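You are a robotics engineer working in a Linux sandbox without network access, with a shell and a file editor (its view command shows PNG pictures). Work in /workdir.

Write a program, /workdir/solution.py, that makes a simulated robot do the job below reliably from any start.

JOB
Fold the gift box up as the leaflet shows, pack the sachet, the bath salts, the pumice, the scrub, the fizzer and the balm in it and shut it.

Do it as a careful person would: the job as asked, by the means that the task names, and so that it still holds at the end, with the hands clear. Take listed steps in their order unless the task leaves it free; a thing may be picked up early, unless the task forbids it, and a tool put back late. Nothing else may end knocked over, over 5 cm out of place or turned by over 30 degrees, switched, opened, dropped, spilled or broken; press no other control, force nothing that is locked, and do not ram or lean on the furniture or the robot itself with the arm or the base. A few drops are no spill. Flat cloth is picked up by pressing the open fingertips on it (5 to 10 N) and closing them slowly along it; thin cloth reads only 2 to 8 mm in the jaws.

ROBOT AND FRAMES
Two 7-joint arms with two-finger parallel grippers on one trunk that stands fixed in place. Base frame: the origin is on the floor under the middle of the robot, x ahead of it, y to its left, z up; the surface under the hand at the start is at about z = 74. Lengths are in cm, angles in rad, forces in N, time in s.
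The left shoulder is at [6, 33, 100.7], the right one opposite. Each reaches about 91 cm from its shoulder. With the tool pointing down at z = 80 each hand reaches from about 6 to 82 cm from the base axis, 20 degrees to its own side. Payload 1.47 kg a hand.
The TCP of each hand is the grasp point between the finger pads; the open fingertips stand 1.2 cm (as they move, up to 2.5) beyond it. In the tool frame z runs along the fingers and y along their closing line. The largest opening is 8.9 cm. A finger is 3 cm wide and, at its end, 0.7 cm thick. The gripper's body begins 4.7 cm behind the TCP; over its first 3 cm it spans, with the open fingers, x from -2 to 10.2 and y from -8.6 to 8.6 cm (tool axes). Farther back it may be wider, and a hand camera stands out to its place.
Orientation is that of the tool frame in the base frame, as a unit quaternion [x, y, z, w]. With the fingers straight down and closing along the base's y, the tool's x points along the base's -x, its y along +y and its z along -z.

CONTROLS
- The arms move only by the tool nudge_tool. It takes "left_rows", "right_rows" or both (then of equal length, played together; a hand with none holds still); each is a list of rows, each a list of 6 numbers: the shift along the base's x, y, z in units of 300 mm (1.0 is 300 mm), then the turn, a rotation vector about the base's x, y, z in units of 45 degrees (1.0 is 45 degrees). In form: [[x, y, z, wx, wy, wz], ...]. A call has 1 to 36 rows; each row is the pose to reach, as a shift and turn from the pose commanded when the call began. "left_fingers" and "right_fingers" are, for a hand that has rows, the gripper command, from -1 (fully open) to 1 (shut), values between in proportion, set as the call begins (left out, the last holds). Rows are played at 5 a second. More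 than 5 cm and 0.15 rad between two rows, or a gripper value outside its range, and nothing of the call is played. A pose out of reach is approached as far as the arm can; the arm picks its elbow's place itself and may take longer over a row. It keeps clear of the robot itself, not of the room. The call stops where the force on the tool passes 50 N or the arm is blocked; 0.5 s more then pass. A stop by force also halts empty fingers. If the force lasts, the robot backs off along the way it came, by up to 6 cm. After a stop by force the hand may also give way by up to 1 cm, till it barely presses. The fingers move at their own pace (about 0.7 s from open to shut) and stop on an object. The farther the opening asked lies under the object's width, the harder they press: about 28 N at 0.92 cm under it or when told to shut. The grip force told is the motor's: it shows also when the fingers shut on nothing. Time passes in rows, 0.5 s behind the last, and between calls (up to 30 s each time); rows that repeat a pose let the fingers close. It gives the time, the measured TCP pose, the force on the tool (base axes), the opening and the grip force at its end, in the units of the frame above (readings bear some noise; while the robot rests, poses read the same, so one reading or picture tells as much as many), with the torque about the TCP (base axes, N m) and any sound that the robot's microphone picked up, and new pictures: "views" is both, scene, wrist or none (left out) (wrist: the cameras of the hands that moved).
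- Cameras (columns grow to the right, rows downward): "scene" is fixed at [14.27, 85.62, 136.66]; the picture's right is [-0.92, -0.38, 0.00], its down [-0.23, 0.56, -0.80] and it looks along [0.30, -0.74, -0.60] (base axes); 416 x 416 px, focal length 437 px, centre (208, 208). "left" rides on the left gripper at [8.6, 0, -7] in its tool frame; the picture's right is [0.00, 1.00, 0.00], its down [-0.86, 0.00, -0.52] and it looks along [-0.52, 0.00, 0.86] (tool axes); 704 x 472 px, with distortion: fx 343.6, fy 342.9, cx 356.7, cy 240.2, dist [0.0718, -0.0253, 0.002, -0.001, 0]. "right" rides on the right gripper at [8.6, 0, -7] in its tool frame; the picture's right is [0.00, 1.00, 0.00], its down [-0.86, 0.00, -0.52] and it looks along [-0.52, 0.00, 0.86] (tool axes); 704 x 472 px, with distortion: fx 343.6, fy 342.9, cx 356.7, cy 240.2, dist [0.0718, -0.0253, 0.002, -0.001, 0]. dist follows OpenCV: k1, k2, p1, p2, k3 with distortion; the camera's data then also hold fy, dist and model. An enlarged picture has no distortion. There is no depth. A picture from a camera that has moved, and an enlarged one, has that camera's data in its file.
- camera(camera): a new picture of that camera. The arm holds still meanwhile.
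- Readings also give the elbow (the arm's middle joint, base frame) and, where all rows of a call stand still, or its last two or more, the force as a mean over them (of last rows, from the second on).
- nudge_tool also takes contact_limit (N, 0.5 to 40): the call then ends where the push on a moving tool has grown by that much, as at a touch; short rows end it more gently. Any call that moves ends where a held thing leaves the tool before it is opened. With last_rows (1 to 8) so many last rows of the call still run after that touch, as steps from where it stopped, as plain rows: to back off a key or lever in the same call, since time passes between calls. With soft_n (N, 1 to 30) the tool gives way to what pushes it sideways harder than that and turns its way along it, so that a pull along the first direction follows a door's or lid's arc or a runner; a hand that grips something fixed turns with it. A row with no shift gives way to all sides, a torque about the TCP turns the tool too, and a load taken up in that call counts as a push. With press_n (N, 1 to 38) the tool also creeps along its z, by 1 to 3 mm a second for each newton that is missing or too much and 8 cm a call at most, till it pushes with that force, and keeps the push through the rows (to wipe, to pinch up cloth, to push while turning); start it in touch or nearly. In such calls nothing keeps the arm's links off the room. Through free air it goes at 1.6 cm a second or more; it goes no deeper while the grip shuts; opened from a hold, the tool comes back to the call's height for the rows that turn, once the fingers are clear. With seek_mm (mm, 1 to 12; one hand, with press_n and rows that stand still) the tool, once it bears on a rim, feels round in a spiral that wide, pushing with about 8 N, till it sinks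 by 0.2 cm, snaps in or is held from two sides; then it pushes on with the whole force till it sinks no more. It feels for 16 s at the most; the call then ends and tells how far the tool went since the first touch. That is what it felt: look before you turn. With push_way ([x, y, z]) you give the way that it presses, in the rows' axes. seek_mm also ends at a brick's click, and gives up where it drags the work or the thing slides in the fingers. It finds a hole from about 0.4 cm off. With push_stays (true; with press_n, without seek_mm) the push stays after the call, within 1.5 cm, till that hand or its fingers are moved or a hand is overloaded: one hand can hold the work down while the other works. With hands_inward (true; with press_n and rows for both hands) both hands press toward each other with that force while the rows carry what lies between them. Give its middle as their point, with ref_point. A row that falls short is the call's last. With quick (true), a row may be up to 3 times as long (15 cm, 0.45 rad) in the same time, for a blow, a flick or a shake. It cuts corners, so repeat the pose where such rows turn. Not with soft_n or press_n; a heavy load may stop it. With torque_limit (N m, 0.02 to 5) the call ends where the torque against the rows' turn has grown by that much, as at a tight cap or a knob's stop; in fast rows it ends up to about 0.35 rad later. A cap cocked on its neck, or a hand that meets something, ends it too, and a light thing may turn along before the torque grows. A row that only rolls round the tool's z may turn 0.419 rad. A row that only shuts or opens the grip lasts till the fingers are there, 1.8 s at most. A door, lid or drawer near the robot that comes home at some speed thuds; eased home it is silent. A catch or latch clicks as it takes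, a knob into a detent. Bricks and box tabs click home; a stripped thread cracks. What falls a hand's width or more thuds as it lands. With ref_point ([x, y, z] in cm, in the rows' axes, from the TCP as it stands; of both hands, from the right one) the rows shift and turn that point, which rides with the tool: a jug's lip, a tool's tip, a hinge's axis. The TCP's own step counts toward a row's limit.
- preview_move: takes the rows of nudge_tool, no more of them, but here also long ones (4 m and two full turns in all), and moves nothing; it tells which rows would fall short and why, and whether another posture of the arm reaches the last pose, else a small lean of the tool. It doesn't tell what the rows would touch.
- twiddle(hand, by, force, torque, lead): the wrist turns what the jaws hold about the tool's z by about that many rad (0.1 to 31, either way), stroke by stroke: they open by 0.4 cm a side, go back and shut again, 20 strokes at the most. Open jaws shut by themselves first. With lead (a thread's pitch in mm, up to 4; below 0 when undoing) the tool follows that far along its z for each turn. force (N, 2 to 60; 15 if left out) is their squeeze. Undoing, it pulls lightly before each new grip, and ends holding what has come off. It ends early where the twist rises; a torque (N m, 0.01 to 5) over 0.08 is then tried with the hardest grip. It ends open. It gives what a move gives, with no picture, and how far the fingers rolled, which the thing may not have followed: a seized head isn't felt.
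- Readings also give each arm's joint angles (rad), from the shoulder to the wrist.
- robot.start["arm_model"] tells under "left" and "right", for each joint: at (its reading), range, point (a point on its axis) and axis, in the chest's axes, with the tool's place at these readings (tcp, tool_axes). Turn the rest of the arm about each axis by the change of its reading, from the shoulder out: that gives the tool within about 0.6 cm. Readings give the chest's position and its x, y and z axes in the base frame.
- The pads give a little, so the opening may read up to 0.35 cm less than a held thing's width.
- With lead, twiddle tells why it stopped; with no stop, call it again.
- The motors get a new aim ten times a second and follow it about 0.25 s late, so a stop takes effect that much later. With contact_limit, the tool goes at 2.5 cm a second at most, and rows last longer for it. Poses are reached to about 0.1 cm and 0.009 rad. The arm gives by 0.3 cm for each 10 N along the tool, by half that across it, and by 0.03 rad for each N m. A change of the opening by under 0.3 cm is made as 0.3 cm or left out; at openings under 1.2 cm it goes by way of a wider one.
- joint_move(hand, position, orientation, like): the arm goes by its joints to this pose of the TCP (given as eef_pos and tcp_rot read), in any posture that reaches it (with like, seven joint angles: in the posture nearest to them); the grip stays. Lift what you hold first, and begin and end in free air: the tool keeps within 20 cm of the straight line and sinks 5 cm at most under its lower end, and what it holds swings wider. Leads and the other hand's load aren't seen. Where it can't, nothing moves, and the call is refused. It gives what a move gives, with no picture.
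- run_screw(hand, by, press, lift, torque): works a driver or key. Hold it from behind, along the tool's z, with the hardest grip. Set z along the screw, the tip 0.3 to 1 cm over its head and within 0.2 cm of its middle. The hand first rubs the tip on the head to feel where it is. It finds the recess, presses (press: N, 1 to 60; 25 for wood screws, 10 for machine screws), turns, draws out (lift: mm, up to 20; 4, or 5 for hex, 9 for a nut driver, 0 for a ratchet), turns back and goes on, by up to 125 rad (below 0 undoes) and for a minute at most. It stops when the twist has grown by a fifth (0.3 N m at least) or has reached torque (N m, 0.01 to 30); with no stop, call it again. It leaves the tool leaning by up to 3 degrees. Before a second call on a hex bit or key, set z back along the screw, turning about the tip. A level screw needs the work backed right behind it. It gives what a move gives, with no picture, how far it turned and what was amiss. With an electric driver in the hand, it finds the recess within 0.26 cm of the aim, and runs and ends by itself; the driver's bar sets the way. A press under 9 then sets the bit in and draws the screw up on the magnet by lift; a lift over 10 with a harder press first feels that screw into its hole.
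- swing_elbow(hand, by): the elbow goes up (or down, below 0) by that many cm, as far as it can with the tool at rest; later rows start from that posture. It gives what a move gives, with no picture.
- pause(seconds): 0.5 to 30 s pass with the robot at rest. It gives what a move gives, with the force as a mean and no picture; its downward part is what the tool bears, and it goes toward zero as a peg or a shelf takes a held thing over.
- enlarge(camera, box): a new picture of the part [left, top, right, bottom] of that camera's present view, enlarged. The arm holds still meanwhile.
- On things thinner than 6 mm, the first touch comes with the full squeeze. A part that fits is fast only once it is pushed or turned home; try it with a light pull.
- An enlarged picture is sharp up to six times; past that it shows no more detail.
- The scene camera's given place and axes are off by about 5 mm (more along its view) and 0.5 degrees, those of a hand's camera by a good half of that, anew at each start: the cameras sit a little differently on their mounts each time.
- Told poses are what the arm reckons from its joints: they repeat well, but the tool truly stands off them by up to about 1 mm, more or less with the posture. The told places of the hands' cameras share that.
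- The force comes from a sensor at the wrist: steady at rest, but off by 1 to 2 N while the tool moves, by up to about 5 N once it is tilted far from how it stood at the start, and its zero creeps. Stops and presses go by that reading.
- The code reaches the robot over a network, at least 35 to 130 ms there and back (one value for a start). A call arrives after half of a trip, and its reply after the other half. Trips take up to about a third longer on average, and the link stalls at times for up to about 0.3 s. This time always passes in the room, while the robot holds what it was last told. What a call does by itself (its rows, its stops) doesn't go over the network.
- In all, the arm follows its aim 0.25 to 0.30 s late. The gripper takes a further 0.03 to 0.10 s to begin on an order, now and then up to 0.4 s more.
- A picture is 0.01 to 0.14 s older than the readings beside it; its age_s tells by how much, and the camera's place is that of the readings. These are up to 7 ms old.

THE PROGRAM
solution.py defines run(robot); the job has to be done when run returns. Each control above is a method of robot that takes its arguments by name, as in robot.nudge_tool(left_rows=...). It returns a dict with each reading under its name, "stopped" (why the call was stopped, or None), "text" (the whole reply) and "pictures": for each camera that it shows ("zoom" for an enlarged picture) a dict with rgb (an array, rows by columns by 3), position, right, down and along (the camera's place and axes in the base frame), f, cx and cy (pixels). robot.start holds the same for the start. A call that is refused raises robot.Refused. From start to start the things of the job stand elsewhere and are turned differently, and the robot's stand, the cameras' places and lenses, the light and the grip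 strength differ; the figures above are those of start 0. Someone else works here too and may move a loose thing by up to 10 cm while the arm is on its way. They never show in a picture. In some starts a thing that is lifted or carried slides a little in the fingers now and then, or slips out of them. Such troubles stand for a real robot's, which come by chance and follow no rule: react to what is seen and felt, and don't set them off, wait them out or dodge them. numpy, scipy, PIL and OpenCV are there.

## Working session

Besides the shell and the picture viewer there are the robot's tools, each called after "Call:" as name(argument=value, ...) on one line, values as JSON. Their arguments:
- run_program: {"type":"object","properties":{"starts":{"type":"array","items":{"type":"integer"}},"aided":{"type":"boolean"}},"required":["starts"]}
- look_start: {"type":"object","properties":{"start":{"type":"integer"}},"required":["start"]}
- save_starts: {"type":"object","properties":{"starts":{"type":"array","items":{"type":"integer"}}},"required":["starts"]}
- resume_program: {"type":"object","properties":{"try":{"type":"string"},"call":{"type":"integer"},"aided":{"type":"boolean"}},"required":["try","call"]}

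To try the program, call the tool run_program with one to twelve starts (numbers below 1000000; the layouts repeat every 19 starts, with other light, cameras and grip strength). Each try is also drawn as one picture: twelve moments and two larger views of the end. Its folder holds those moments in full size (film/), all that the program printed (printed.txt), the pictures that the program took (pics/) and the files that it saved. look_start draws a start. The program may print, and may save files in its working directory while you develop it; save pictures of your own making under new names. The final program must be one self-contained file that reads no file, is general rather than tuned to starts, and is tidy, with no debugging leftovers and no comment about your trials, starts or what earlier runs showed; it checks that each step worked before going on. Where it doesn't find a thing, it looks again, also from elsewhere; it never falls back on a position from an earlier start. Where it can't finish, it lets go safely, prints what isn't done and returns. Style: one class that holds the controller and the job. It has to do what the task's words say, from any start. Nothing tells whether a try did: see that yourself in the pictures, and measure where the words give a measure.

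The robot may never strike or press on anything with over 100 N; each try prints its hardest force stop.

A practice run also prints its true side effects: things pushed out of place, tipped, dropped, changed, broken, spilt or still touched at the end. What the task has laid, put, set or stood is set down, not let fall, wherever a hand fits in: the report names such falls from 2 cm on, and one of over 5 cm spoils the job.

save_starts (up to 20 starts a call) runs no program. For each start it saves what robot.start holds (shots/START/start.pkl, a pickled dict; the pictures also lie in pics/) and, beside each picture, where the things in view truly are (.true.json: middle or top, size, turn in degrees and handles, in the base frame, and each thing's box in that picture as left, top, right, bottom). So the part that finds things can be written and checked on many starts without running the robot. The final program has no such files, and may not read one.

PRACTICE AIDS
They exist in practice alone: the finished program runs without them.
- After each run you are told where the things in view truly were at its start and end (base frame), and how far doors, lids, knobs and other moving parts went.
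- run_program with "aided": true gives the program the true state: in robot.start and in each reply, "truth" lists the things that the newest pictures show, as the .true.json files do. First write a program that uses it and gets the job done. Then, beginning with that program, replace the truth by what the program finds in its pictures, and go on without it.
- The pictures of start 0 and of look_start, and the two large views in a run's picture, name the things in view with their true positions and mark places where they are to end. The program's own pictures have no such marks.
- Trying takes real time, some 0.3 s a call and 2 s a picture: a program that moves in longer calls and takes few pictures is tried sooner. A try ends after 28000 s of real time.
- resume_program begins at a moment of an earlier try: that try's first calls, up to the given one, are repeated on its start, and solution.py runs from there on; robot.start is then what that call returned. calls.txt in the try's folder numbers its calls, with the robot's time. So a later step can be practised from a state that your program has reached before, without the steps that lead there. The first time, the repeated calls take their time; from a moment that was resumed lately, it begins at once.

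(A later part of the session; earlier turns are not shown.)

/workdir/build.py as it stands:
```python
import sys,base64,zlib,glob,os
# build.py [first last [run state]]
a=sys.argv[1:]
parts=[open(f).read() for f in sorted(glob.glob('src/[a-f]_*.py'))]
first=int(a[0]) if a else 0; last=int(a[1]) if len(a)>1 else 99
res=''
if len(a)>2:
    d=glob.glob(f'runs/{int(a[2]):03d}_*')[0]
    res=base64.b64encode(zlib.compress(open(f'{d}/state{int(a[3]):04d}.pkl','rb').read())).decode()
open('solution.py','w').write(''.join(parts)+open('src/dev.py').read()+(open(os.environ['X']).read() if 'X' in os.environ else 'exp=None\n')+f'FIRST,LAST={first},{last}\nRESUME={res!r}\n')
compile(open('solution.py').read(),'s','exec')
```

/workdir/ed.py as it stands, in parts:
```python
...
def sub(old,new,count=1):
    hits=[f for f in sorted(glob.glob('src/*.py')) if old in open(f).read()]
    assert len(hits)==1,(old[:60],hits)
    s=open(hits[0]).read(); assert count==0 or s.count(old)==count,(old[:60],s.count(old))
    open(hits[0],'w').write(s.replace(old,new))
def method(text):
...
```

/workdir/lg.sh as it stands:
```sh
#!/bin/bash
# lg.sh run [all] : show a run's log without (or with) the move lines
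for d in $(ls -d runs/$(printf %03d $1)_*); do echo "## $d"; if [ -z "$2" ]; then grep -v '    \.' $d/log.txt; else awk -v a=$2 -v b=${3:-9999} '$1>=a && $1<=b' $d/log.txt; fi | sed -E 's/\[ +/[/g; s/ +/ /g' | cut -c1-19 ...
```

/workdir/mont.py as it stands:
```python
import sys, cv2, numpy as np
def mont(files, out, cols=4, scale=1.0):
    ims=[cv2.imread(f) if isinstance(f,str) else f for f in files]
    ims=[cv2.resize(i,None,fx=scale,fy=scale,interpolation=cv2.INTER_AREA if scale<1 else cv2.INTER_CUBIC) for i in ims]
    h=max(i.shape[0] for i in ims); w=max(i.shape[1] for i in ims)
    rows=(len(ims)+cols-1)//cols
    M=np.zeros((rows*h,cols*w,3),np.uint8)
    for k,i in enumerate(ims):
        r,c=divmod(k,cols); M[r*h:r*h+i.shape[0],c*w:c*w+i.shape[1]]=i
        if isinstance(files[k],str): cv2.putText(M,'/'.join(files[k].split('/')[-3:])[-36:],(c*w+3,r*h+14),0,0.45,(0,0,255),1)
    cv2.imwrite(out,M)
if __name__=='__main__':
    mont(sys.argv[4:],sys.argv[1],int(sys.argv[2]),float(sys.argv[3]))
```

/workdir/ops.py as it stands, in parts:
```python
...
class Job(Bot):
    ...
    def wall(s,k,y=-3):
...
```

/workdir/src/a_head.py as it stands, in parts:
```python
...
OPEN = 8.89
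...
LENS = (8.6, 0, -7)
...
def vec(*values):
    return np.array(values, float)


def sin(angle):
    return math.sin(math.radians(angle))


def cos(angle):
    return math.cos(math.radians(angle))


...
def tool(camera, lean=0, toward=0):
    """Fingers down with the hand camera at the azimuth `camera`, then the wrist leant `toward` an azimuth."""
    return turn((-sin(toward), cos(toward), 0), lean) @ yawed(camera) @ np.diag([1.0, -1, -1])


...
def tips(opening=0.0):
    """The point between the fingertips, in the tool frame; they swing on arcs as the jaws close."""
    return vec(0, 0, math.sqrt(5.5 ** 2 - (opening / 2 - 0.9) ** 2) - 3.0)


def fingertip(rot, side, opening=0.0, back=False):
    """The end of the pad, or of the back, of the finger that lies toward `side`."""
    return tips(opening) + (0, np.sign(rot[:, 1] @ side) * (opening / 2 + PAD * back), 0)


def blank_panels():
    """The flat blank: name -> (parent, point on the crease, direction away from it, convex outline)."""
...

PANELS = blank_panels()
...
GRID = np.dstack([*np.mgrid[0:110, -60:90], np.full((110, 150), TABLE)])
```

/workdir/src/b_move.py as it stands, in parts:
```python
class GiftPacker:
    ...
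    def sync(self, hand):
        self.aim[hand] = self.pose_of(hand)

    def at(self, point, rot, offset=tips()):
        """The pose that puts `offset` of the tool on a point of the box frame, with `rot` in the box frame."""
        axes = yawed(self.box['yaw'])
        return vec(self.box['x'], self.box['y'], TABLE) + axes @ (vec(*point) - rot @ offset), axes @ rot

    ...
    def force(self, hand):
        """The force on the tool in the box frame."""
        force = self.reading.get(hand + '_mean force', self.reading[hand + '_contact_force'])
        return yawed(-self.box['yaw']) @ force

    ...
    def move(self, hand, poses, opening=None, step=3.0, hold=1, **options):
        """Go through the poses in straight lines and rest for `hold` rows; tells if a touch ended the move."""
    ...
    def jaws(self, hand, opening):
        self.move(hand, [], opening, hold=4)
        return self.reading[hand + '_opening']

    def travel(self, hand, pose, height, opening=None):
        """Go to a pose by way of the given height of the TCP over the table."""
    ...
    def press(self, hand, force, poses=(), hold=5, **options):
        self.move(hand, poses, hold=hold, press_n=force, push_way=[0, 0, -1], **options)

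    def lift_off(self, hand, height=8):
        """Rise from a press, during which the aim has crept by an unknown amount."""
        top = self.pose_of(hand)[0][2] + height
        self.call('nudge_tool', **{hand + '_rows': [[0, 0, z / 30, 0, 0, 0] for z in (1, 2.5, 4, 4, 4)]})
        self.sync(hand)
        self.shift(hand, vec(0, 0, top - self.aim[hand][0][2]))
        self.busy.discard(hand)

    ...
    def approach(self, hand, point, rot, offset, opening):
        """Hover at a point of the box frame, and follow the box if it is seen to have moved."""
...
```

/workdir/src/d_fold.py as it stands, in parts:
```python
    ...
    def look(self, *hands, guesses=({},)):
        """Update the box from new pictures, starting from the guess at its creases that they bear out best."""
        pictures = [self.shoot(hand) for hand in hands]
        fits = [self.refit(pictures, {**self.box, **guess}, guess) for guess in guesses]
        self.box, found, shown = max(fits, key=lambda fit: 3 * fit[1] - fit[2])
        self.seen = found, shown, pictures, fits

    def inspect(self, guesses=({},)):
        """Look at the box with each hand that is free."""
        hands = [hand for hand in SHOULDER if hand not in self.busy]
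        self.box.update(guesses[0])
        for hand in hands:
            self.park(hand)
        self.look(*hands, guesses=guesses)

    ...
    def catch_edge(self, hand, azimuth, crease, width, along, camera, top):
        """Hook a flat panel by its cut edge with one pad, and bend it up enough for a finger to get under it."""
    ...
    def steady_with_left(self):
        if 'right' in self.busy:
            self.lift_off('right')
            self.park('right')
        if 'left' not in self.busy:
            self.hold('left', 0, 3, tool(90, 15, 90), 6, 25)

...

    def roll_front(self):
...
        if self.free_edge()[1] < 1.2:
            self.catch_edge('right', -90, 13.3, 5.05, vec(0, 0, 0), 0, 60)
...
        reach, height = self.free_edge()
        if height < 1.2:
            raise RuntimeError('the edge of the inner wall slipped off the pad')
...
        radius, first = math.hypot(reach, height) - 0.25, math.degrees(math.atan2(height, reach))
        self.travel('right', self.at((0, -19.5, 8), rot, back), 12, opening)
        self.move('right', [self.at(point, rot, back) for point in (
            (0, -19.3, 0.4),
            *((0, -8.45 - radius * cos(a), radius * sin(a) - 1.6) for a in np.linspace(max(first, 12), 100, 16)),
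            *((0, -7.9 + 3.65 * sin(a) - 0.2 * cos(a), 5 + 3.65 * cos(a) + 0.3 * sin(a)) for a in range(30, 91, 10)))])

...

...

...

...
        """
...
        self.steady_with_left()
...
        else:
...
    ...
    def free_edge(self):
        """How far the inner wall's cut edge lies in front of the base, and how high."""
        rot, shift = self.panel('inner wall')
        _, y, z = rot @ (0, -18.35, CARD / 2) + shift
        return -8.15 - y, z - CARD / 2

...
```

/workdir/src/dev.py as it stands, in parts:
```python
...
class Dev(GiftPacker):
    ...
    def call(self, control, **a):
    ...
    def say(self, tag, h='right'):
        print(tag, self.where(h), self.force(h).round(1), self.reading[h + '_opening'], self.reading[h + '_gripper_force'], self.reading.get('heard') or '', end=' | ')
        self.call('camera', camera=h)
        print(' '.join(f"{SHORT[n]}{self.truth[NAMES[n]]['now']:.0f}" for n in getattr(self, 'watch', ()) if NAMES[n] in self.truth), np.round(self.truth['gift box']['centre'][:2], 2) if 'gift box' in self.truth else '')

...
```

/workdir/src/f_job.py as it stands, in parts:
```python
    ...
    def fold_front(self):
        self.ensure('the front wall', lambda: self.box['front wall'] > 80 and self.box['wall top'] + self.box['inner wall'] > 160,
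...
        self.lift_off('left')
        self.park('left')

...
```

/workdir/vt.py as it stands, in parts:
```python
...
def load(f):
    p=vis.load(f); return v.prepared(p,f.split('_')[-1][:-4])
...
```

Call:
resume_program(try="runs/050_start18", call=212, aided=true)

```text
start 18: the program ran to its end; ended at 415 s after 18 calls; force stops 0; side effects: gift box is still touched; gift box front is still touched; gift box inner is still touched; picture: runs/051_start18/film.png
truly, at the start (base frame, cm): gift box middle [42.1, 22.1, 74.1], turned 5.0 degrees; sachet middle [61.7, -12.1, 75.6], turned -85.0 degrees; gift box inside top [42.1, 22.3, 74.3], turned 5.0 degrees; bath salts middle [44.2, -20.8, 75.7], turned -94.0 degrees; pumice middle [52.9, -12.0, 75.5], turned -89.0 degrees; scrub middle [44.1, -12.2, 75.6], turned -97.0 degrees; fizzer middle [61.8, -20.8, 75.6], turned -89.0 degrees; balm middle [53.0, -20.8, 75.4], turned -79.0 degrees; gift box front wall middle [43.1, 11.6, 74.1], turned to -0.0 degrees (shut 90.0, open 0.0); gift box wall top middle [43.3, 8.9, 74.1], turned to -0.0 degrees (shut 90.0, open 0.0); gift box left side middle [30.1, 21.0, 74.1], turned to 0.0 degrees (shut 90.0, open 0.0); gift box right side middle [54.1, 23.2, 74.1], turned to 0.0 degrees (shut 90.0, open 0.0); gift box inner wall middle [43.6, 6.2, 74.1], turned to 0.0 degrees (shut 90.0, open 0.0); gift box back wall middle [41.1, 32.7, 74.1], turned to -0.0 degrees (shut 90.0, open 0.0); gift box left front ear middle [31.1, 10.3, 74.1], turned to -0.0 degrees (shut 90.0, open 0.0); gift box right front ear middle [55.1, 12.5, 74.1], turned to -0.0 degrees (shut 90.0, open 0.0)
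truly, at the end (base frame, cm): gift box middle [44.0, 20.0, 74.1], turned 0.0 degrees; sachet middle [61.7, -12.1, 75.6], turned -85.0 degrees; gift box inside top [44.0, 20.2, 74.3], turned 0.0 degrees; pumice middle [52.9, -12.0, 75.5], turned -89.0 degrees; scrub middle [44.1, -12.2, 75.6], turned -97.0 degrees; fizzer middle [61.8, -20.8, 75.6], turned -89.0 degrees; balm middle [53.0, -20.8, 75.4], turned -79.0 degrees; gift box wall top middle [44.0, 12.3, 79.1], turned to 70.5 degrees (shut 90.0, open 0.0); gift box inner wall middle [44.0, 12.5, 76.8], turned to 109.6 degrees (shut 90.0, open 0.0); gift box front wall middle [44.0, 11.9, 76.6], turned to 90.5 degrees (shut 90.0, open 0.0); gift box left front ear middle [37.2, 12.3, 76.6], turned to 90.0 degrees (shut 90.0, open 0.0); gift box right front ear middle [50.8, 12.2, 76.6], turned to 90.0 degrees (shut 90.0, open 0.0); gift box back wall middle [44.1, 30.6, 74.1], turned to 0.0 degrees (shut 90.0, open 0.0); gift box left back ear middle [37.1, 27.5, 76.5], turned to 98.2 degrees (shut 90.0, open 0.0); gift box right back ear middle [51.1, 27.9, 76.6], turned to 88.1 degrees (shut 90.0, open 0.0); gift box right side middle [53.7, 20.0, 76.6], turned to 88.3 degrees (shut 90.0, open 0.0)
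truly, parts that move: gift box front wall turns from 90 (shut) to 0 (open) degrees: -0 at the start, -0 to 90.6 on the way, 90.5 at the end; gift box wall top turns from 90 (shut) to 0 (open) degrees: -0 at the start, -0 to 98.5 on the way, 70.5 at the end; gift box left side turns from 90 (shut) to 0 (open) degrees: 0 at the start, 0 to 155.4 on the way, 91.6 at the end; gift box right side turns from 90 (shut) to 0 (open) degrees: 0 at the start, 0 to 145.8 on the way, 88.3 at the end; gift box inner wall turns from 90 (shut) to 0 (open) degrees: 0 at the start, 0 to 110.1 on the way, 109.6 at the end; gift box back wall turns from 90 (shut) to 0 (open) degrees: -0 at the start, -0.3 to -0 on the way, 0 at the end; gift box left front ear turns from 90 (shut) to 0 (open) degrees: -0 at the start, -61.5 to 144 on the way, 90 at the end; gift box right front ear turns from 90 (shut) to 0 (open) degrees: -0 at the start, -27 to 141.5 on the way, 90 at the end
start [ 0.13 -6.43  1.78] [0.7 0.8 7.1] 4.45 3.8  | fwr90 wt98 iw41 [43.9 20. ]
3.2 [-0.07 -6.76  1.3 ] [-1.5 -1.1 -2.2] 3.28 3.8  | fwr90 wt97 iw50 [43.9 20. ]
shut [-0.02 -7.38  1.37] [-2.3 -1.7  0. ] 2.13 24.8  | fwr89 wt89 iw74 [43.9 20. ]
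8 [ 0.05 -7.57  1.47] [-2.7 -5.1  0.3] 1.68 22.0  | fwr89 wt78 iw91 [44. 20.]
-3 [ 0.08 -7.59  1.59] [-2.8 -4.1  0.2] 1.68 21.5  | fwr91 wt73 iw96 [44. 20.]
8 [ 0.11 -7.76  1.67] [ 0.3 -2.1  2. ] 1.29 27.7  | fwr90 wt70 iw105 [44. 20.]
-3 [ 0.1  -7.92  1.66] [-0.9 -6.5  2. ] 1.01 26.8  | fwr90 wt70 iw110 [44. 20.]
8 [ 0.12 -7.77  1.7 ] [ 3.7  3.4 -0. ] 1.23 28.2  | fwr90 wt68 iw108 [44. 20.]
-3 [ 0.1  -7.91  1.67] [ 0.  -5.7  1.7] 1.01 23.2  | fwr90 wt70 iw110 [44. 20.]
done 212 415.3
```

```bash
cd /workdir && python3 - <<'E'
from ed import *
method('''
    def roll_front(self):
        """Raise the front wall and roll the inner wall over the ears, till the jaws stand astride of both."""
        rot, opening = tool(0), 4.2
        if self.free_edge()[1] < 1.2:
            self.catch_edge('right', -90, 13.3, 5.05, vec(0, 0, 0), 0, 60)
            self.look('right', guesses=[dict(zip(FRONT, (0, a, a))) for a in (12, 20, 0)])
        reach, height = self.free_edge()
        if height < 1.2:
            raise RuntimeError('the edge of the inner wall slipped off the pad')
        back = fingertip(rot, (0, 1, 0), opening, back=True)
        radius, first = math.hypot(reach, height) - 0.25, math.degrees(math.atan2(height, reach))
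        self.travel('right', self.at((0, -19.5, 8), rot, back), 12, opening)
        self.move('right', [self.at(point, rot, back) for point in (
            (0, -19.3, 0.4),
            *((0, -8.45 - radius * cos(a), radius * sin(a) - 1.6) for a in np.linspace(max(first, 12), 100, 16)),
            *((0, -7.9 + 3.65 * sin(a) - 0.2 * cos(a), 5 + 3.65 * cos(a) + 0.3 * sin(a)) for a in range(30, 91, 10)))])

    def straddle_front(self):
        """Push a half-folded front wall upright with one finger and bring the other down on the inner wall."""
        def pose(y, z, lean, opening):
            rot = tool(0, lean, -90)
            return self.at((0, y, z), rot, fingertip(rot, (0, -1, 0), opening))

        self.approach('right', (0, -16, 8), tool(0, 40, -90), tips(), 6)
        self.move('right', [pose(-16, 2.5, 40, 6), pose(-11, 2.8, 40, 6), pose(-8.6, 4.1, 35, 6)], step=1)
        self.move('right', [pose(-8.6, 4.1, 22, 4.2)], 4.2)
        self.move('right', [pose(-8.7, 4.2, lean, 4.2) for lean in (15, 8, 0)])

    def lock_front(self):
        """Fold the inner wall down, pinch it home against the front wall and press its tabs into the base.

        Its edge jams on the base short of home; rocking the pinch lifts it free again and again.
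        """
        rot = tool(0)
        self.steady_with_left()
        if self.box['front wall'] < 25:
            self.roll_front()
        else:
            self.straddle_front()
        for z in (4.0, 3.1, 2.2, 1.3):
            self.move('right', [self.at((0, -4.6, z), rot, fingertip(rot, (0, 1, 0), 4.2))], step=0.4, hold=2)
            if self.force('right')[2] > 18:
                raise RuntimeError('the inner wall has landed on an ear')
        self.move('right', [self.at((0, -6.8, 1.4), rot, tips(3.2))], 3.2, hold=3)
        self.move('right', [self.at((0, -7.3, 1.4), rot, tips(2.2))], 0, hold=4)
        for lean in (9, -3) * 6:
            opening = self.reading['right_opening']
            if opening < 1.1 and lean > 0:
                break
            self.move('right', [self.at((0, opening / 2 - 8.3, 1.5), tool(0, lean, -90), tips(opening))], hold=2)
        self.move('right', [self.at((0, -7.8, 1.5), rot)], 3, hold=3)
        self.move('right', [self.at((0, -7.8, 7.5), rot)])
        self.jaws('right', 0)
        if opening < 1.4:
            self.move('right', [self.at((0, -7.65, 5.6), rot)])
            self.press('right', 9)
            self.press('right', 20)
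            self.lift_off('right')
        self.inspect([dict(zip(FRONT, angles)) for angles in ((90, 90, 90), (50, 55, 50), (45, 35, 20), (15, 20, 15))])
''')
sub("PANELS = blank_panels()\n","PANELS = blank_panels()\nFRONT = ('front wall', 'wall top', 'inner wall')\n")
sub("""                    self.roll_front)""","""                    self.lock_front)""")
E
python3 - <<'E'
import pickle
L=pickle.load(open('/workdir/runs/050_start18/look028.pkl','rb')); S=pickle.load(open('/workdir/runs/050_start18/state0194.pkl','rb'))
S.update(box=L['after'],n=230); del S['aim']; pickle.dump(S,open('/workdir/runs/050_start18/state0230.pkl','wb'))
E
python3 build.py 3 6 50 230
```

```text
(no output)
```

Call:
resume_program(try="runs/050_start18", call=230, aided=true)

```text
start 18: the program ran to its end; ended at 686 s after 131 calls; force stops 0; side effects: none; picture: runs/052_start18/film.png
truly, at the start (base frame, cm): gift box middle [42.1, 22.1, 74.1], turned 5.0 degrees; sachet middle [61.7, -12.1, 75.6], turned -85.0 degrees; gift box inside top [42.1, 22.3, 74.3], turned 5.0 degrees; bath salts middle [44.2, -20.8, 75.7], turned -94.0 degrees; pumice middle [52.9, -12.0, 75.5], turned -89.0 degrees; scrub middle [44.1, -12.2, 75.6], turned -97.0 degrees; fizzer middle [61.8, -20.8, 75.6], turned -89.0 degrees; balm middle [53.0, -20.8, 75.4], turned -79.0 degrees; gift box front wall middle [43.1, 11.6, 74.1], turned to -0.0 degrees (shut 90.0, open 0.0); gift box wall top middle [43.3, 8.9, 74.1], turned to -0.0 degrees (shut 90.0, open 0.0); gift box left side middle [30.1, 21.0, 74.1], turned to 0.0 degrees (shut 90.0, open 0.0); gift box right side middle [54.1, 23.2, 74.1], turned to 0.0 degrees (shut 90.0, open 0.0); gift box inner wall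 middle [43.6, 6.2, 74.1], turned to 0.0 degrees (shut 90.0, open 0.0); gift box back wall middle [41.1, 32.7, 74.1], turned to -0.0 degrees (shut 90.0, open 0.0); gift box left front ear middle [31.1, 10.3, 74.1], turned to -0.0 degrees (shut 90.0, open 0.0); gift box right front ear middle [55.1, 12.5, 74.1], turned to -0.0 degrees (shut 90.0, open 0.0)
truly, at the end (base frame, cm): gift box middle [43.8, 20.1, 74.1], turned -1.0 degrees; sachet middle [61.7, -12.1, 75.6], turned -85.0 degrees; gift box inside top [43.8, 20.3, 74.3], turned -1.0 degrees; bath salts middle [44.2, -20.8, 75.7], turned -94.0 degrees; scrub middle [44.1, -12.2, 75.6], turned -97.0 degrees; gift box wall top middle [43.7, 12.2, 79.0], turned to 75.2 degrees (shut 90.0, open 0.0); gift box inner wall middle [43.7, 12.6, 76.8], turned to 103.7 degrees (shut 90.0, open 0.0); gift box front wall middle [43.7, 11.9, 76.6], turned to 89.6 degrees (shut 90.0, open 0.0); gift box left front ear middle [36.9, 12.4, 76.6], turned to 89.6 degrees (shut 90.0, open 0.0); gift box right front ear middle [50.4, 12.1, 76.6], turned to 89.6 degrees (shut 90.0, open 0.0); gift box left side middle [34.2, 20.3, 76.6], turned to 89.8 degrees (shut 90.0, open 0.0); gift box right side middle [53.5, 19.9, 76.6], turned to 88.5 degrees (shut 90.0, open 0.0); gift box lid flap middle [44.3, 42.4, 89.6], turned to 54.8 degrees (shut 90.0, open 0.0); gift box left back ear middle [37.0, 27.7, 76.6], turned to 98.0 degrees (shut 90.0, open 0.0); gift box right back ear middle [51.0, 27.9, 76.6], turned to 88.0 degrees (shut 90.0, open 0.0); gift box back wall middle [44.0, 30.4, 75.2], turned to 27.0 degrees (shut 90.0, open 0.0)
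truly, parts that move: gift box front wall turns from 90 (shut) to 0 (open) degrees: -0 at the start, -0 to 90.5 on the way, 89.6 at the end; gift box wall top turns from 90 (shut) to 0 (open) degrees: -0 at the start, -0 to 98.5 on the way, 75.2 at the end; gift box left side turns from 90 (shut) to 0 (open) degrees: 0 at the start, 0 to 90.1 on the way, 89.8 at the end; gift box right side turns from 90 (shut) to 0 (open) degrees: 0 at the start, 0 to 90.5 on the way, 88.5 at the end; gift box inner wall turns from 90 (shut) to 0 (open) degrees: 0 at the start, 0 to 109.5 on the way, 103.7 at the end; gift box back wall turns from 90 (shut) to 0 (open) degrees: -0 at the start, -1.1 to 72.4 on the way, 27 at the end; gift box left front ear turns from 90 (shut) to 0 (open) degrees: -0 at the start, -0 to 90 on the way, 89.6 at the end; gift box right front ear turns from 90 (shut) to 0 (open) degrees: -0 at the start, -0 to 90.4 on the way, 89.6 at the end
done 361 686.0
```

```bash
cd /workdir && ./lg.sh 52; ./lg.sh 52 230 256 | cut -c1-90
```

```text
## runs/052_start18
230 t427 == the front wall
233 t431 look0 r 73/118 43.73 19.95 -1.4 e(-0.2 0.2 -0.4) fwr52 wt65/55 iw49/60 nw90 nfe83/87 nbe98 fw86 ffe80/85 fbe88
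253 t462 look1 r 137/200 43.99 20.06 -1.1 e(-0.1 0.2 -0.1) fwr90 wt90/70 iw90/108 nw90 nfe83/90 nbe98 fw88 ffe81/90 fbe89
254 t464 STOP stopped in row 4 (left hand): the held thing left the tool; the commanded pose is now the measured one
257 t470 == lifting the flap
260 t475 look2 r 112/129 43.65 19.91 -1.0 e(-0.0 0.0 -0.0) fwr89 wt90/70 iw90/108 nw90 nfe83/90 nbe98 fw88 ffe81/90 fbe89
266 t484 look3 l 61/68 43.85 19.96 -1.1 e(0.0 -0.0 -0.1) fwr89 wt90/70 iw90/108 nw90 nfe83/90 nbe98 fw88 ffe81/90 fbe89
274 t498 look4 l 52/64 43.81 19.92 -0.9 e(0.0 -0.1 0.1) fwr89 wt90/70 iw90/107 fl25 nw90 nfe83/90 nbe98 fw88 ffe81/90 fbe89
275 t500 STOP stopped in row 4 (right hand): the held thing left the tool; the commanded pose is now the measured one
276 t501 == the back wall
279 t506 look5 r 72/77 43.77 20.10 -1.1 e(-0.0 0.2 -0.1) fwr89 wt90/70 iw90/107 fl25 nw90 nfe83/90 nbe98 fw88 ffe81/90 fbe89
283 t510 look6 l 52/64 43.75 20.15 -0.9 e(-0.0 -0.1 0.1) fwr89 wt90/71 iw90/110 fl25 nw90 nfe83/90 nbe98 fw88 ffe81/90 fbe89
292 t536 look7 l 208/235 43.80 20.14 -1.1 e(0.0 0.0 -0.1) fwr90 wt90/72 iw90/108 bw33 l25 fl3 nw90 nfe83/90 nbe99 fw88 ffe81/90 fbe88
292 t536 spot [43. 19.]
292 t536 == moving the box within reach
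292 t536 == the far wing
304 t567 look8 l 195/227 43.77 20.11 -1.1 e(-0.0 0.0 -0.1) fwr90 wt90/72 iw90/108 bw34 l22 fl3/-3 nw90 nfe83/90 nbe99 fw88 ffe81/90 fbe88 fwg77
304 t567 == the far wing
317 t594 SHORT left 20.98 [-0.677, 1.234, 0.962, 0.335, 0.024, 2.349, 0.7]
319 t597 look9 l 217/237 43.76 20.14 -1.1 e(-0.0 0.0 -0.1) fwr90 wt90/73 iw90/107 bw35/33 l20/24 fl3/-3 nw90 nfe83/90 nbe99 fw88 ffe81/90 fbe88 fwg100
319 t597 == the near wing
331 t627 look10 l 204/238 43.79 20.13 -1.1 e(-0.0 0.0 -0.1) fwr90 wt90/74 iw90/106 bw35 l18/21 fl3/-3 nw90 nfe83/90 nbe99 nwg78 fw88 ffe81/90 fbe88 fwg100
331 t627 == the near wing
346 t655 look11 l 212/236 43.79 20.12 -1.1 e(-0.0 0.0 -0.1) fwr90 wt90/74 iw90/106 bw35 l19/22 fl3/-3 nw90 nfe83/90 nbe99 nwg100 fw88 ffe81/90 fbe88 fwg100
346 t655 == the flap
358 t681 look12 l 289/318 43.75 20.12 -1.2 e(-0.1 0.0 -0.2) fwr90 wt90/74 iw90/106 bw25 l23/21 fl52/55 nw90 nfe83/90 nbe99 nwg100 fw88 ffe81/90 fbe88 fwg101
## runs/052_start18
230 t427 == the front wall
231 t430 . travel r [-0.01 -15.93 12.16] [1.9 -0.5 -0.4] 5.99 [-1.4 -0.3 2. 2.3 1.4 0.8 -0
232 t431 . travel r [0.02 -16.01 7.94] [2. -0. -0.4] 5.99 [-1.6 -0.4 2.1 2.3 1.5 0.8 -0.5]
233 t431 look0 r 73/118 43.73 19.95 -1.4 e(-0.2 0.2 -0.4) fwr52 wt65/55 iw49/60 nw90 nfe83
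234 t435 . straddle_front r [0.03 -5.93 5.52] [2.3 -2. -1.9] 6.05 [-1.5 -0.7 2.2 2. 1.6 0.
235 t436 . straddle_front r [0.03 -6.61 4.89] [1.2 -2.1 0.8] 4.2 [-1.5 -0.7 2.2 1.9 1.3 0.
236 t438 . straddle_front r [0.04 -6.62 4.15] [-1. -2.6 0.5] 4.17 [-1.5 -1. 2.1 1.6 0.9 1.
237 t439 . lock_front r [0.03 -6.66 4.01] [0.3 -1.1 1.2] 4.17 [-1.5 -1. 2.1 1.6 0.9 1.1 0.
238 t440 . lock_front r [0.03 -6.65 3.07] [-0.7 -0.5 0.7] 4.17 [-1.5 -1. 2.1 1.6 0.9 1.1 0
239 t442 . lock_front r [-0. -6.66 2.21] [-0.1 0.4 1. ] 4.17 [-1.5 -1. 2.1 1.6 0.9 1.1 0.4
240 t444 . lock_front r [0.02 -6.64 1.25] [0.1 1.3 0.8] 4.17 [-1.5 -1. 2.1 1.6 0.9 1.1 0.4
241 t445 . lock_front r [-0.04 -6.82 1.25] [-0.6 -1. 0.1] 3.33 [-1.5 -1. 2.1 1.6 0.9 1.1 0
242 t447 . lock_front r [0.18 -7.77 1.39] [-2.1 -7.3 0. ] 1.09 [-1.5 -1. 2.1 1.7 0.9 1.1 0
243 t448 . lock_front r [-0.02 -7.72 1.47] [-0.2 -0. -0.1] 2.97 [-1.5 -1. 2.1 1.7 0.9 1.1 
244 t449 . lock_front r [-0.01 -7.83 7.5 ] [-0.1 0.3 0.5] 2.97 [-1.4 -0.9 2. 1.7 0.9 1.2 0
245 t451 . jaws r [0. -7.8 7.47] [0.1 -0.1 0.2] 0.0 [-1.4 -0.9 2. 1.7 0.9 1.2 0.4] -8.0
246 t452 . lock_front r [0.07 -7.62 5.64] [-0.4 0.3 0. ] 0.0 [-1.5 -0.9 2.1 1.7 0.9 1.1 0.
247 t454 . press r [-0.01 -7.57 5.29] [-2.8 -1.9 7.3] 0.0 [-1.5 -0.9 2.1 1.7 0.9 1.1 0.4] 
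248 t455 . press r [-0. -7.52 5.28] [-7.3 -5. 18.5] 0.0 [-1.5 -0.9 2.1 1.7 0.9 1.1 0.4] -8
249 t457 . lock_front r [-0.03 -7.59 8.16] [-0.1 0.1 0.5] 0.0 [-1.4 -0.9 2. 1.6 0.9 1.2 0.
250 t458 . shift r [0.02 -7.62 13.35] [-0.3 0.4 -0.1] 0.0 [-1.4 -0.8 2. 1.6 0.8 1.3 0.4] -
251 t460 . travel r [6.42 -18.73 18.7 ] [0.5 0.2 0. ] 0.0 [-1.5 -0.6 1.8 1.8 0.8 1.2 0.2] 
252 t462 . travel r [6.42 -18.72 18.7 ] [0.5 0.2 0. ] 0.0 [-1.5 -0.6 1.8 1.8 0.8 1.2 0.2] 
253 t462 look1 r 137/200 43.99 20.06 -1.1 e(-0.1 0.2 -0.1) fwr90 wt90/70 iw90/108 nw90 nfe
254 t464 STOP stopped in row 4 (left hand): the held thing left the tool; the commanded po
254 t464 . fold_front l [-0.51 2.66 3.01] [0.4 0.3 -0.4] 5.88 [-0.2 0.1 0.4 2.6 0.5 0.5 1.
255 t466 . shift l [-0.48 2.54 8.22] [0.4 -0.1 -0.6] 5.88 [-0.2 -0.1 0.4 2.5 0.5 0.7 1.4]
256 t469 . travel l [-0.86 10.92 20.75] [0.3 0.2 0.1] 5.88 [-0. -0.6 0.1 2.6 0.1 0.8 -0. ]
```

View /workdir/runs/052_start18/film.png

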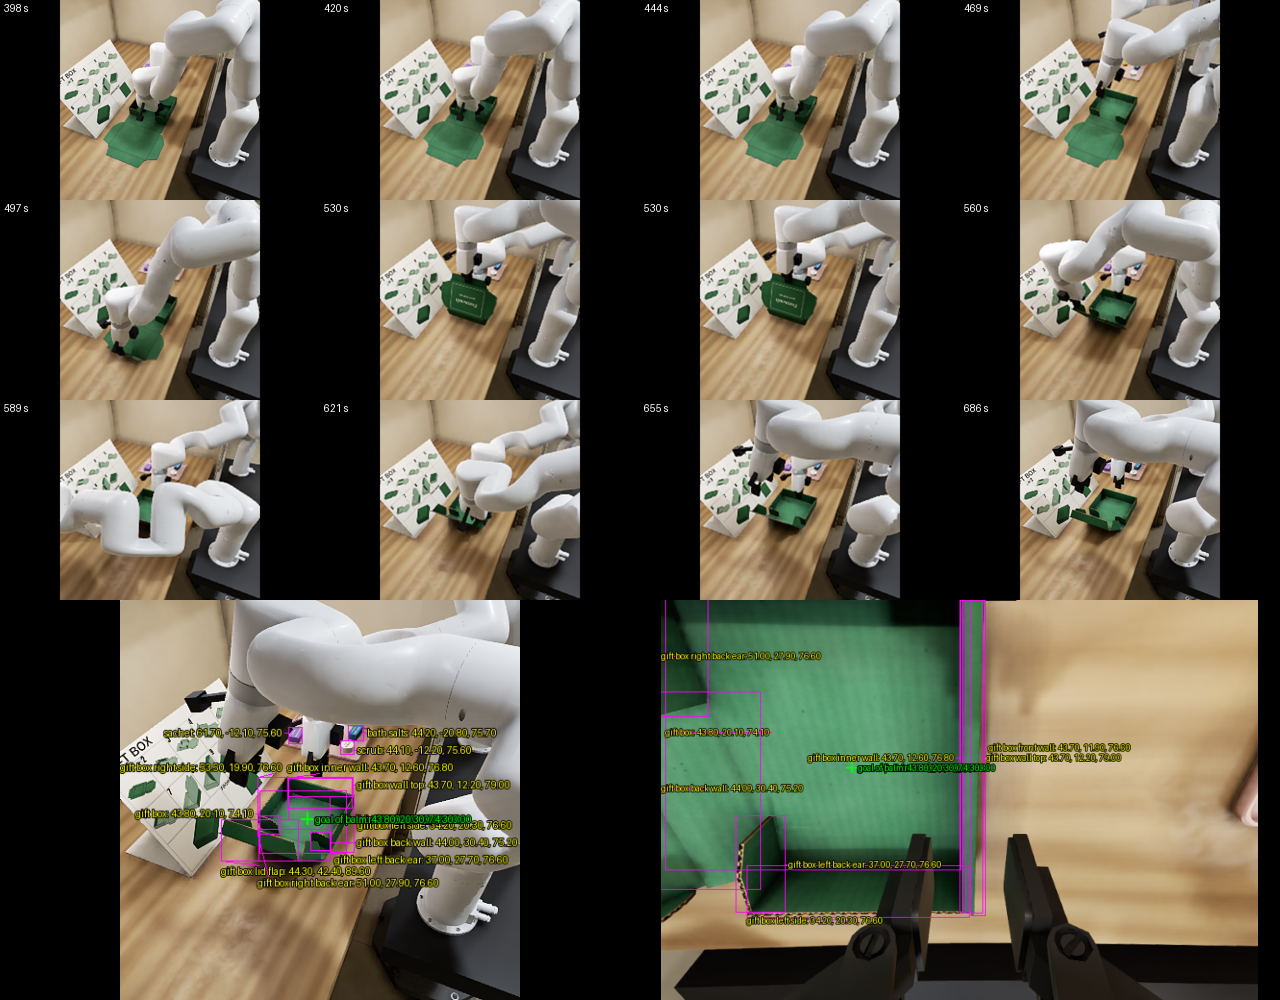

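```bash
cd /workdir && cat > x.py <<'E'
def exp(s):
    s.sync('right'); s.sync('left'); s.watch=('front wall','wall top','inner wall')
    s.box.update(x=43.85,y=19.95,yaw=-1.0)
    s.lift_off('left')
    s.move('left',[s.at((0,8,16),tool(90,10,90),LENS)],OPEN)
    r=s.call('camera',camera='left'); 
    s.call('enlarge',camera='left',box=[170,100,530,340])
    s.move('left',[s.at((0,14,24),tool(90,10,90),LENS)],OPEN)
    h='right'
    s.travel(h,s.at((0,-7.3,5.8),tool(0)),10,0)
    for f in (8,16,25,36):
        s.press(h,f); s.say(f)
    s.lift_off(h); s.say('off')
E
X=x.py python3 build.py 0 0 52 230; sed -n 250,256p runs/052*/calls.txt
```

```text
250 458.0 s nudge_tool
251 460.4 s nudge_tool
252 462.2 s nudge_tool
253 462.3 s camera
254 463.8 s nudge_tool
255 465.8 s nudge_tool
256 469.0 s nudge_tool
```

Call:
resume_program(try="runs/052_start18", call=253, aided=true)

```text
start 18: the program ran to its end; ended at 481 s after 19 calls; force stops 0; side effects: none; picture: runs/053_start18/film.png
truly, at the start (base frame, cm): gift box middle [42.1, 22.1, 74.1], turned 5.0 degrees; sachet middle [61.7, -12.1, 75.6], turned -85.0 degrees; gift box inside top [42.1, 22.3, 74.3], turned 5.0 degrees; bath salts middle [44.2, -20.8, 75.7], turned -94.0 degrees; pumice middle [52.9, -12.0, 75.5], turned -89.0 degrees; scrub middle [44.1, -12.2, 75.6], turned -97.0 degrees; fizzer middle [61.8, -20.8, 75.6], turned -89.0 degrees; balm middle [53.0, -20.8, 75.4], turned -79.0 degrees; gift box front wall middle [43.1, 11.6, 74.1], turned to -0.0 degrees (shut 90.0, open 0.0); gift box wall top middle [43.3, 8.9, 74.1], turned to -0.0 degrees (shut 90.0, open 0.0); gift box left side middle [30.1, 21.0, 74.1], turned to 0.0 degrees (shut 90.0, open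 0.0); gift box right side middle [54.1, 23.2, 74.1], turned to 0.0 degrees (shut 90.0, open 0.0); gift box inner wall middle [43.6, 6.2, 74.1], turned to 0.0 degrees (shut 90.0, open 0.0); gift box back wall middle [41.1, 32.7, 74.1], turned to -0.0 degrees (shut 90.0, open 0.0); gift box left front ear middle [31.1, 10.3, 74.1], turned to -0.0 degrees (shut 90.0, open 0.0); gift box right front ear middle [55.1, 12.5, 74.1], turned to -0.0 degrees (shut 90.0, open 0.0)
truly, at the end (base frame, cm): gift box middle [43.8, 19.3, 74.3], turned -1.0 degrees; sachet middle [61.7, -12.1, 75.6], turned -85.0 degrees; gift box inside top [43.8, 19.4, 74.4], turned -1.0 degrees; bath salts middle [44.2, -20.8, 75.7], turned -94.0 degrees; pumice middle [52.9, -12.0, 75.5], turned -89.0 degrees; scrub middle [44.1, -12.2, 75.6], turned -97.0 degrees; fizzer middle [61.8, -20.8, 75.6], turned -89.0 degrees; balm middle [53.0, -20.8, 75.4], turned -79.0 degrees; gift box wall top middle [43.7, 11.3, 79.1], turned to 69.9 degrees (shut 90.0, open 0.0); gift box inner wall middle [43.7, 11.8, 76.8], turned to 107.7 degrees (shut 90.0, open 0.0); gift box front wall middle [43.7, 11.1, 76.6], turned to 89.7 degrees (shut 90.0, open 0.0); gift box right front ear middle [50.5, 11.2, 76.6], turned to 89.6 degrees (shut 90.0, open 0.0); gift box left front ear middle [36.9, 11.5, 76.6], turned to 89.6 degrees (shut 90.0, open 0.0); gift box right side middle [53.5, 19.0, 76.7], turned to 88.4 degrees (shut 90.0, open 0.0); gift box left side middle [34.2, 19.4, 76.7], turned to 89.8 degrees (shut 90.0, open 0.0); gift box left back ear middle [37.0, 26.8, 76.8], turned to 98.1 degrees (shut 90.0, open 0.0)
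truly, parts that move: gift box front wall turns from 90 (shut) to 0 (open) degrees: -0 at the start, -0 to 90.3 on the way, 89.7 at the end; gift box wall top turns from 90 (shut) to 0 (open) degrees: -0 at the start, -0 to 70.1 on the way, 69.9 at the end; gift box left side turns from 90 (shut) to 0 (open) degrees: 0 at the start, 0 to 90 on the way, 89.8 at the end; gift box right side turns from 90 (shut) to 0 (open) degrees: 0 at the start, 0 to 88.4 on the way, 88.4 at the end; gift box inner wall turns from 90 (shut) to 0 (open) degrees: 0 at the start, 0 to 109.4 on the way, 107.7 at the end; gift box back wall turns from 90 (shut) to 0 (open) degrees: -0 at the start, -0.3 to -0 on the way, -0.3 at the end; gift box left front ear turns from 90 (shut) to 0 (open) degrees: -0 at the start, -0 to 89.8 on the way, 89.6 at the end; gift box right front ear turns from 90 (shut) to 0 (open) degrees: -0 at the start, -0 to 90.4 on the way, 89.6 at the end
8 [ 0.06 -7.23  5.24] [-1.8 -0.3  5.4] 0.0 23.1  | fwr90 wt70 iw108 [43.8 19.9]
16 [ 0.08 -7.28  4.56] [-2.4 -0.8 10.3] 0.0 22.7  | fwr90 wt70 iw108 [43.8 19.4]
25 [ 0.09 -7.22  4.55] [-7.4 -5.  22.8] 0.0 22.9  | fwr90 wt70 iw108 [43.8 19.4]
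36 [ 0.26 -7.05  4.55] [-10.5  -6.4  33.9] 0.0 23.2  | fwr90 wt70 iw108 [44.  19.5]
off [ 0.05 -7.34 12.57] [-0.1  0.4 -0.2] 0.0 22.5  | fwr90 wt70 iw108 [43.8 19.3]
done 249 481.2
```

```bash
cd /workdir && ls runs/053*/pics | head -30; python3 mont.py v/a.png 2 1 $(ls runs/053*/pics/*zoom*.png | head -1) $(ls runs/053*/pics/*_left.png | tail -1)
```

```text
299_right.json
299_right.png
303_left.json
303_left.png
304_zoom.json
304_zoom.png
309_right.json
309_right.png
311_right.json
311_right.png
314_right.json
314_right.png
316_right.json
316_right.png
319_right.json
319_right.png
```

View /workdir/v/a.png

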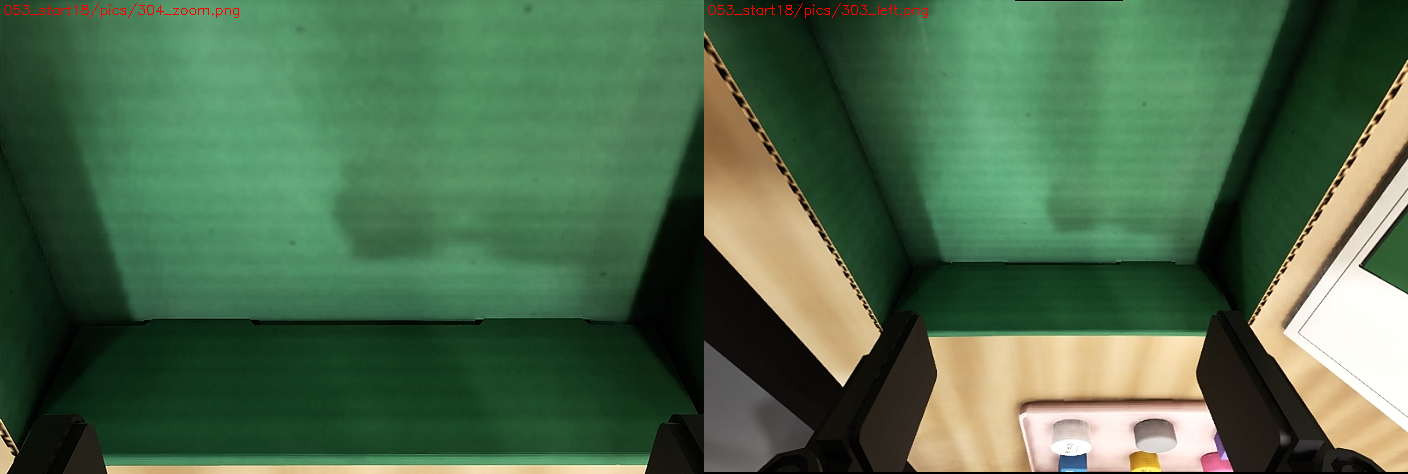

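```bash
cd /workdir && cat > x.py <<'E'
def exp(s):
    s.sync('right'); s.sync('left'); s.watch=('front wall','wall top','inner wall')
    s.box.update(x=43.73,y=19.95,yaw=-1.4); h='right'
    s.say('start')
    for lean in (7,0):
        s.move(h,[s.at((0,-7.9,1.5),tool(0,lean,-90),tips(1))],hold=3); s.say(lean)
    for f in (8,16,28):
        s.press(h,f); s.say(f)
    s.sync(h)
    s.move(h,[],3,hold=3); s.say('open')
    s.lift_off(h); s.say('off')
E
X=x.py python3 build.py 0 0 52 230
```

```text
(no output)
```

Call:
resume_program(try="runs/052_start18", call=242, aided=true)

```text
start 18: the program ran to its end; ended at 461 s after 16 calls; force stops 0; side effects: gift box is still touched; picture: runs/054_start18/film.png
truly, at the start (base frame, cm): gift box middle [42.1, 22.1, 74.1], turned 5.0 degrees; sachet middle [61.7, -12.1, 75.6], turned -85.0 degrees; gift box inside top [42.1, 22.3, 74.3], turned 5.0 degrees; bath salts middle [44.2, -20.8, 75.7], turned -94.0 degrees; pumice middle [52.9, -12.0, 75.5], turned -89.0 degrees; scrub middle [44.1, -12.2, 75.6], turned -97.0 degrees; fizzer middle [61.8, -20.8, 75.6], turned -89.0 degrees; balm middle [53.0, -20.8, 75.4], turned -79.0 degrees; gift box front wall middle [43.1, 11.6, 74.1], turned to -0.0 degrees (shut 90.0, open 0.0); gift box wall top middle [43.3, 8.9, 74.1], turned to -0.0 degrees (shut 90.0, open 0.0); gift box left side middle [30.1, 21.0, 74.1], turned to 0.0 degrees (shut 90.0, open 0.0); gift box right side middle [54.1, 23.2, 74.1], turned to 0.0 degrees (shut 90.0, open 0.0); gift box inner wall middle [43.6, 6.2, 74.1], turned to 0.0 degrees (shut 90.0, open 0.0); gift box back wall middle [41.1, 32.7, 74.1], turned to -0.0 degrees (shut 90.0, open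 0.0); gift box left front ear middle [31.1, 10.3, 74.1], turned to -0.0 degrees (shut 90.0, open 0.0); gift box right front ear middle [55.1, 12.5, 74.1], turned to -0.0 degrees (shut 90.0, open 0.0)
truly, at the end (base frame, cm): gift box middle [44.1, 20.0, 74.1], turned -1.0 degrees; sachet middle [61.7, -12.1, 75.6], turned -85.0 degrees; gift box inside top [44.1, 20.1, 74.3], turned -1.0 degrees; gift box wall top middle [43.9, 12.1, 79.0], turned to 79.7 degrees (shut 90.0, open 0.0); gift box back wall middle [44.3, 30.5, 74.1], turned to 0.0 degrees (shut 90.0, open 0.0); gift box left back ear middle [37.3, 27.6, 76.6], turned to 98.2 degrees (shut 90.0, open 0.0); gift box right back ear middle [51.3, 27.7, 76.6], turned to 88.1 degrees (shut 90.0, open 0.0); gift box inner wall middle [43.9, 12.5, 76.7], turned to 99.3 degrees (shut 90.0, open 0.0); gift box front wall middle [43.9, 11.8, 76.6], turned to 89.5 degrees (shut 90.0, open 0.0); gift box left side middle [34.4, 20.2, 76.6], turned to 89.8 degrees (shut 90.0, open 0.0); gift box right side middle [53.8, 19.7, 76.6], turned to 88.8 degrees (shut 90.0, open 0.0); gift box left front ear middle [37.1, 12.3, 76.6], turned to 89.6 degrees (shut 90.0, open 0.0); gift box right front ear middle [50.7, 12.0, 76.6], turned to 89.6 degrees (shut 90.0, open 0.0); gift box lid middle [44.6, 40.6, 74.1], turned to -0.0 degrees (shut 90.0, open 0.0); gift box left lid wing middle [33.5, 41.2, 74.2], turned to 0.1 degrees (shut 90.0, open 0.0); gift box right lid wing middle [55.6, 40.6, 74.2], turned to 0.1 degrees (shut 90.0, open 0.0)
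truly, parts that move: gift box front wall turns from 90 (shut) to 0 (open) degrees: -0 at the start, -0 to 90.4 on the way, 89.5 at the end; gift box wall top turns from 90 (shut) to 0 (open) degrees: -0 at the start, -0 to 79.7 on the way, 79.7 at the end; gift box left side turns from 90 (shut) to 0 (open) degrees: 0 at the start, 0 to 90 on the way, 89.8 at the end; gift box right side turns from 90 (shut) to 0 (open) degrees: 0 at the start, 0 to 88.8 on the way, 88.8 at the end; gift box inner wall turns from 90 (shut) to 0 (open) degrees: 0 at the start, 0 to 109.3 on the way, 99.3 at the end; gift box back wall turns from 90 (shut) to 0 (open) degrees: -0 at the start, -0 to -0 on the way, 0 at the end; gift box left front ear turns from 90 (shut) to 0 (open) degrees: -0 at the start, -0 to 89.8 on the way, 89.6 at the end; gift box right front ear turns from 90 (shut) to 0 (open) degrees: -0 at the start, -0 to 90.4 on the way, 89.6 at the end
start [ 0.17 -7.77  1.4 ] [-2.1 -7.3  0. ] 1.09 20.4  | fwr90 wt69 iw109 [44.  19.9]
7 [ 0.08 -7.7   1.46] [ 4.8 -0.1 -4.5] 1.23 28.0  | fwr90 wt71 iw108 [44.  19.9]
0 [ 0.05 -7.82  1.4 ] [ 1.5 -5.7 -4.9] 0.95 21.6  | fwr90 wt76 iw104 [44.  19.9]
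8 [ 0.06 -7.8   1.4 ] [ -4.2 -10.9   8. ] 0.95 22.0  | fwr90 wt76 iw104 [44.  19.9]
16 [ 0.07 -7.77  1.4 ] [ -7.4 -12.2  15.1] 0.95 22.8  | fwr90 wt76 iw104 [44. 20.]
28 [ 0.1  -7.77  1.36] [-11.  -14.9  25.9] 0.95 22.4 click, click | fwr90 wt80 iw101 [44.1 20. ]
open [ 0.09 -7.81  1.37] [ 0.1  0.2 -0.1] 2.97 0.1  | fwr90 wt80 iw99 [44.1 20. ]
off [-0.15 -7.43  9.38] [-0.   0.4  0. ] 2.97 0.2  | fwr90 wt80 iw99 [44.1 20. ]
done 246 461.0
```

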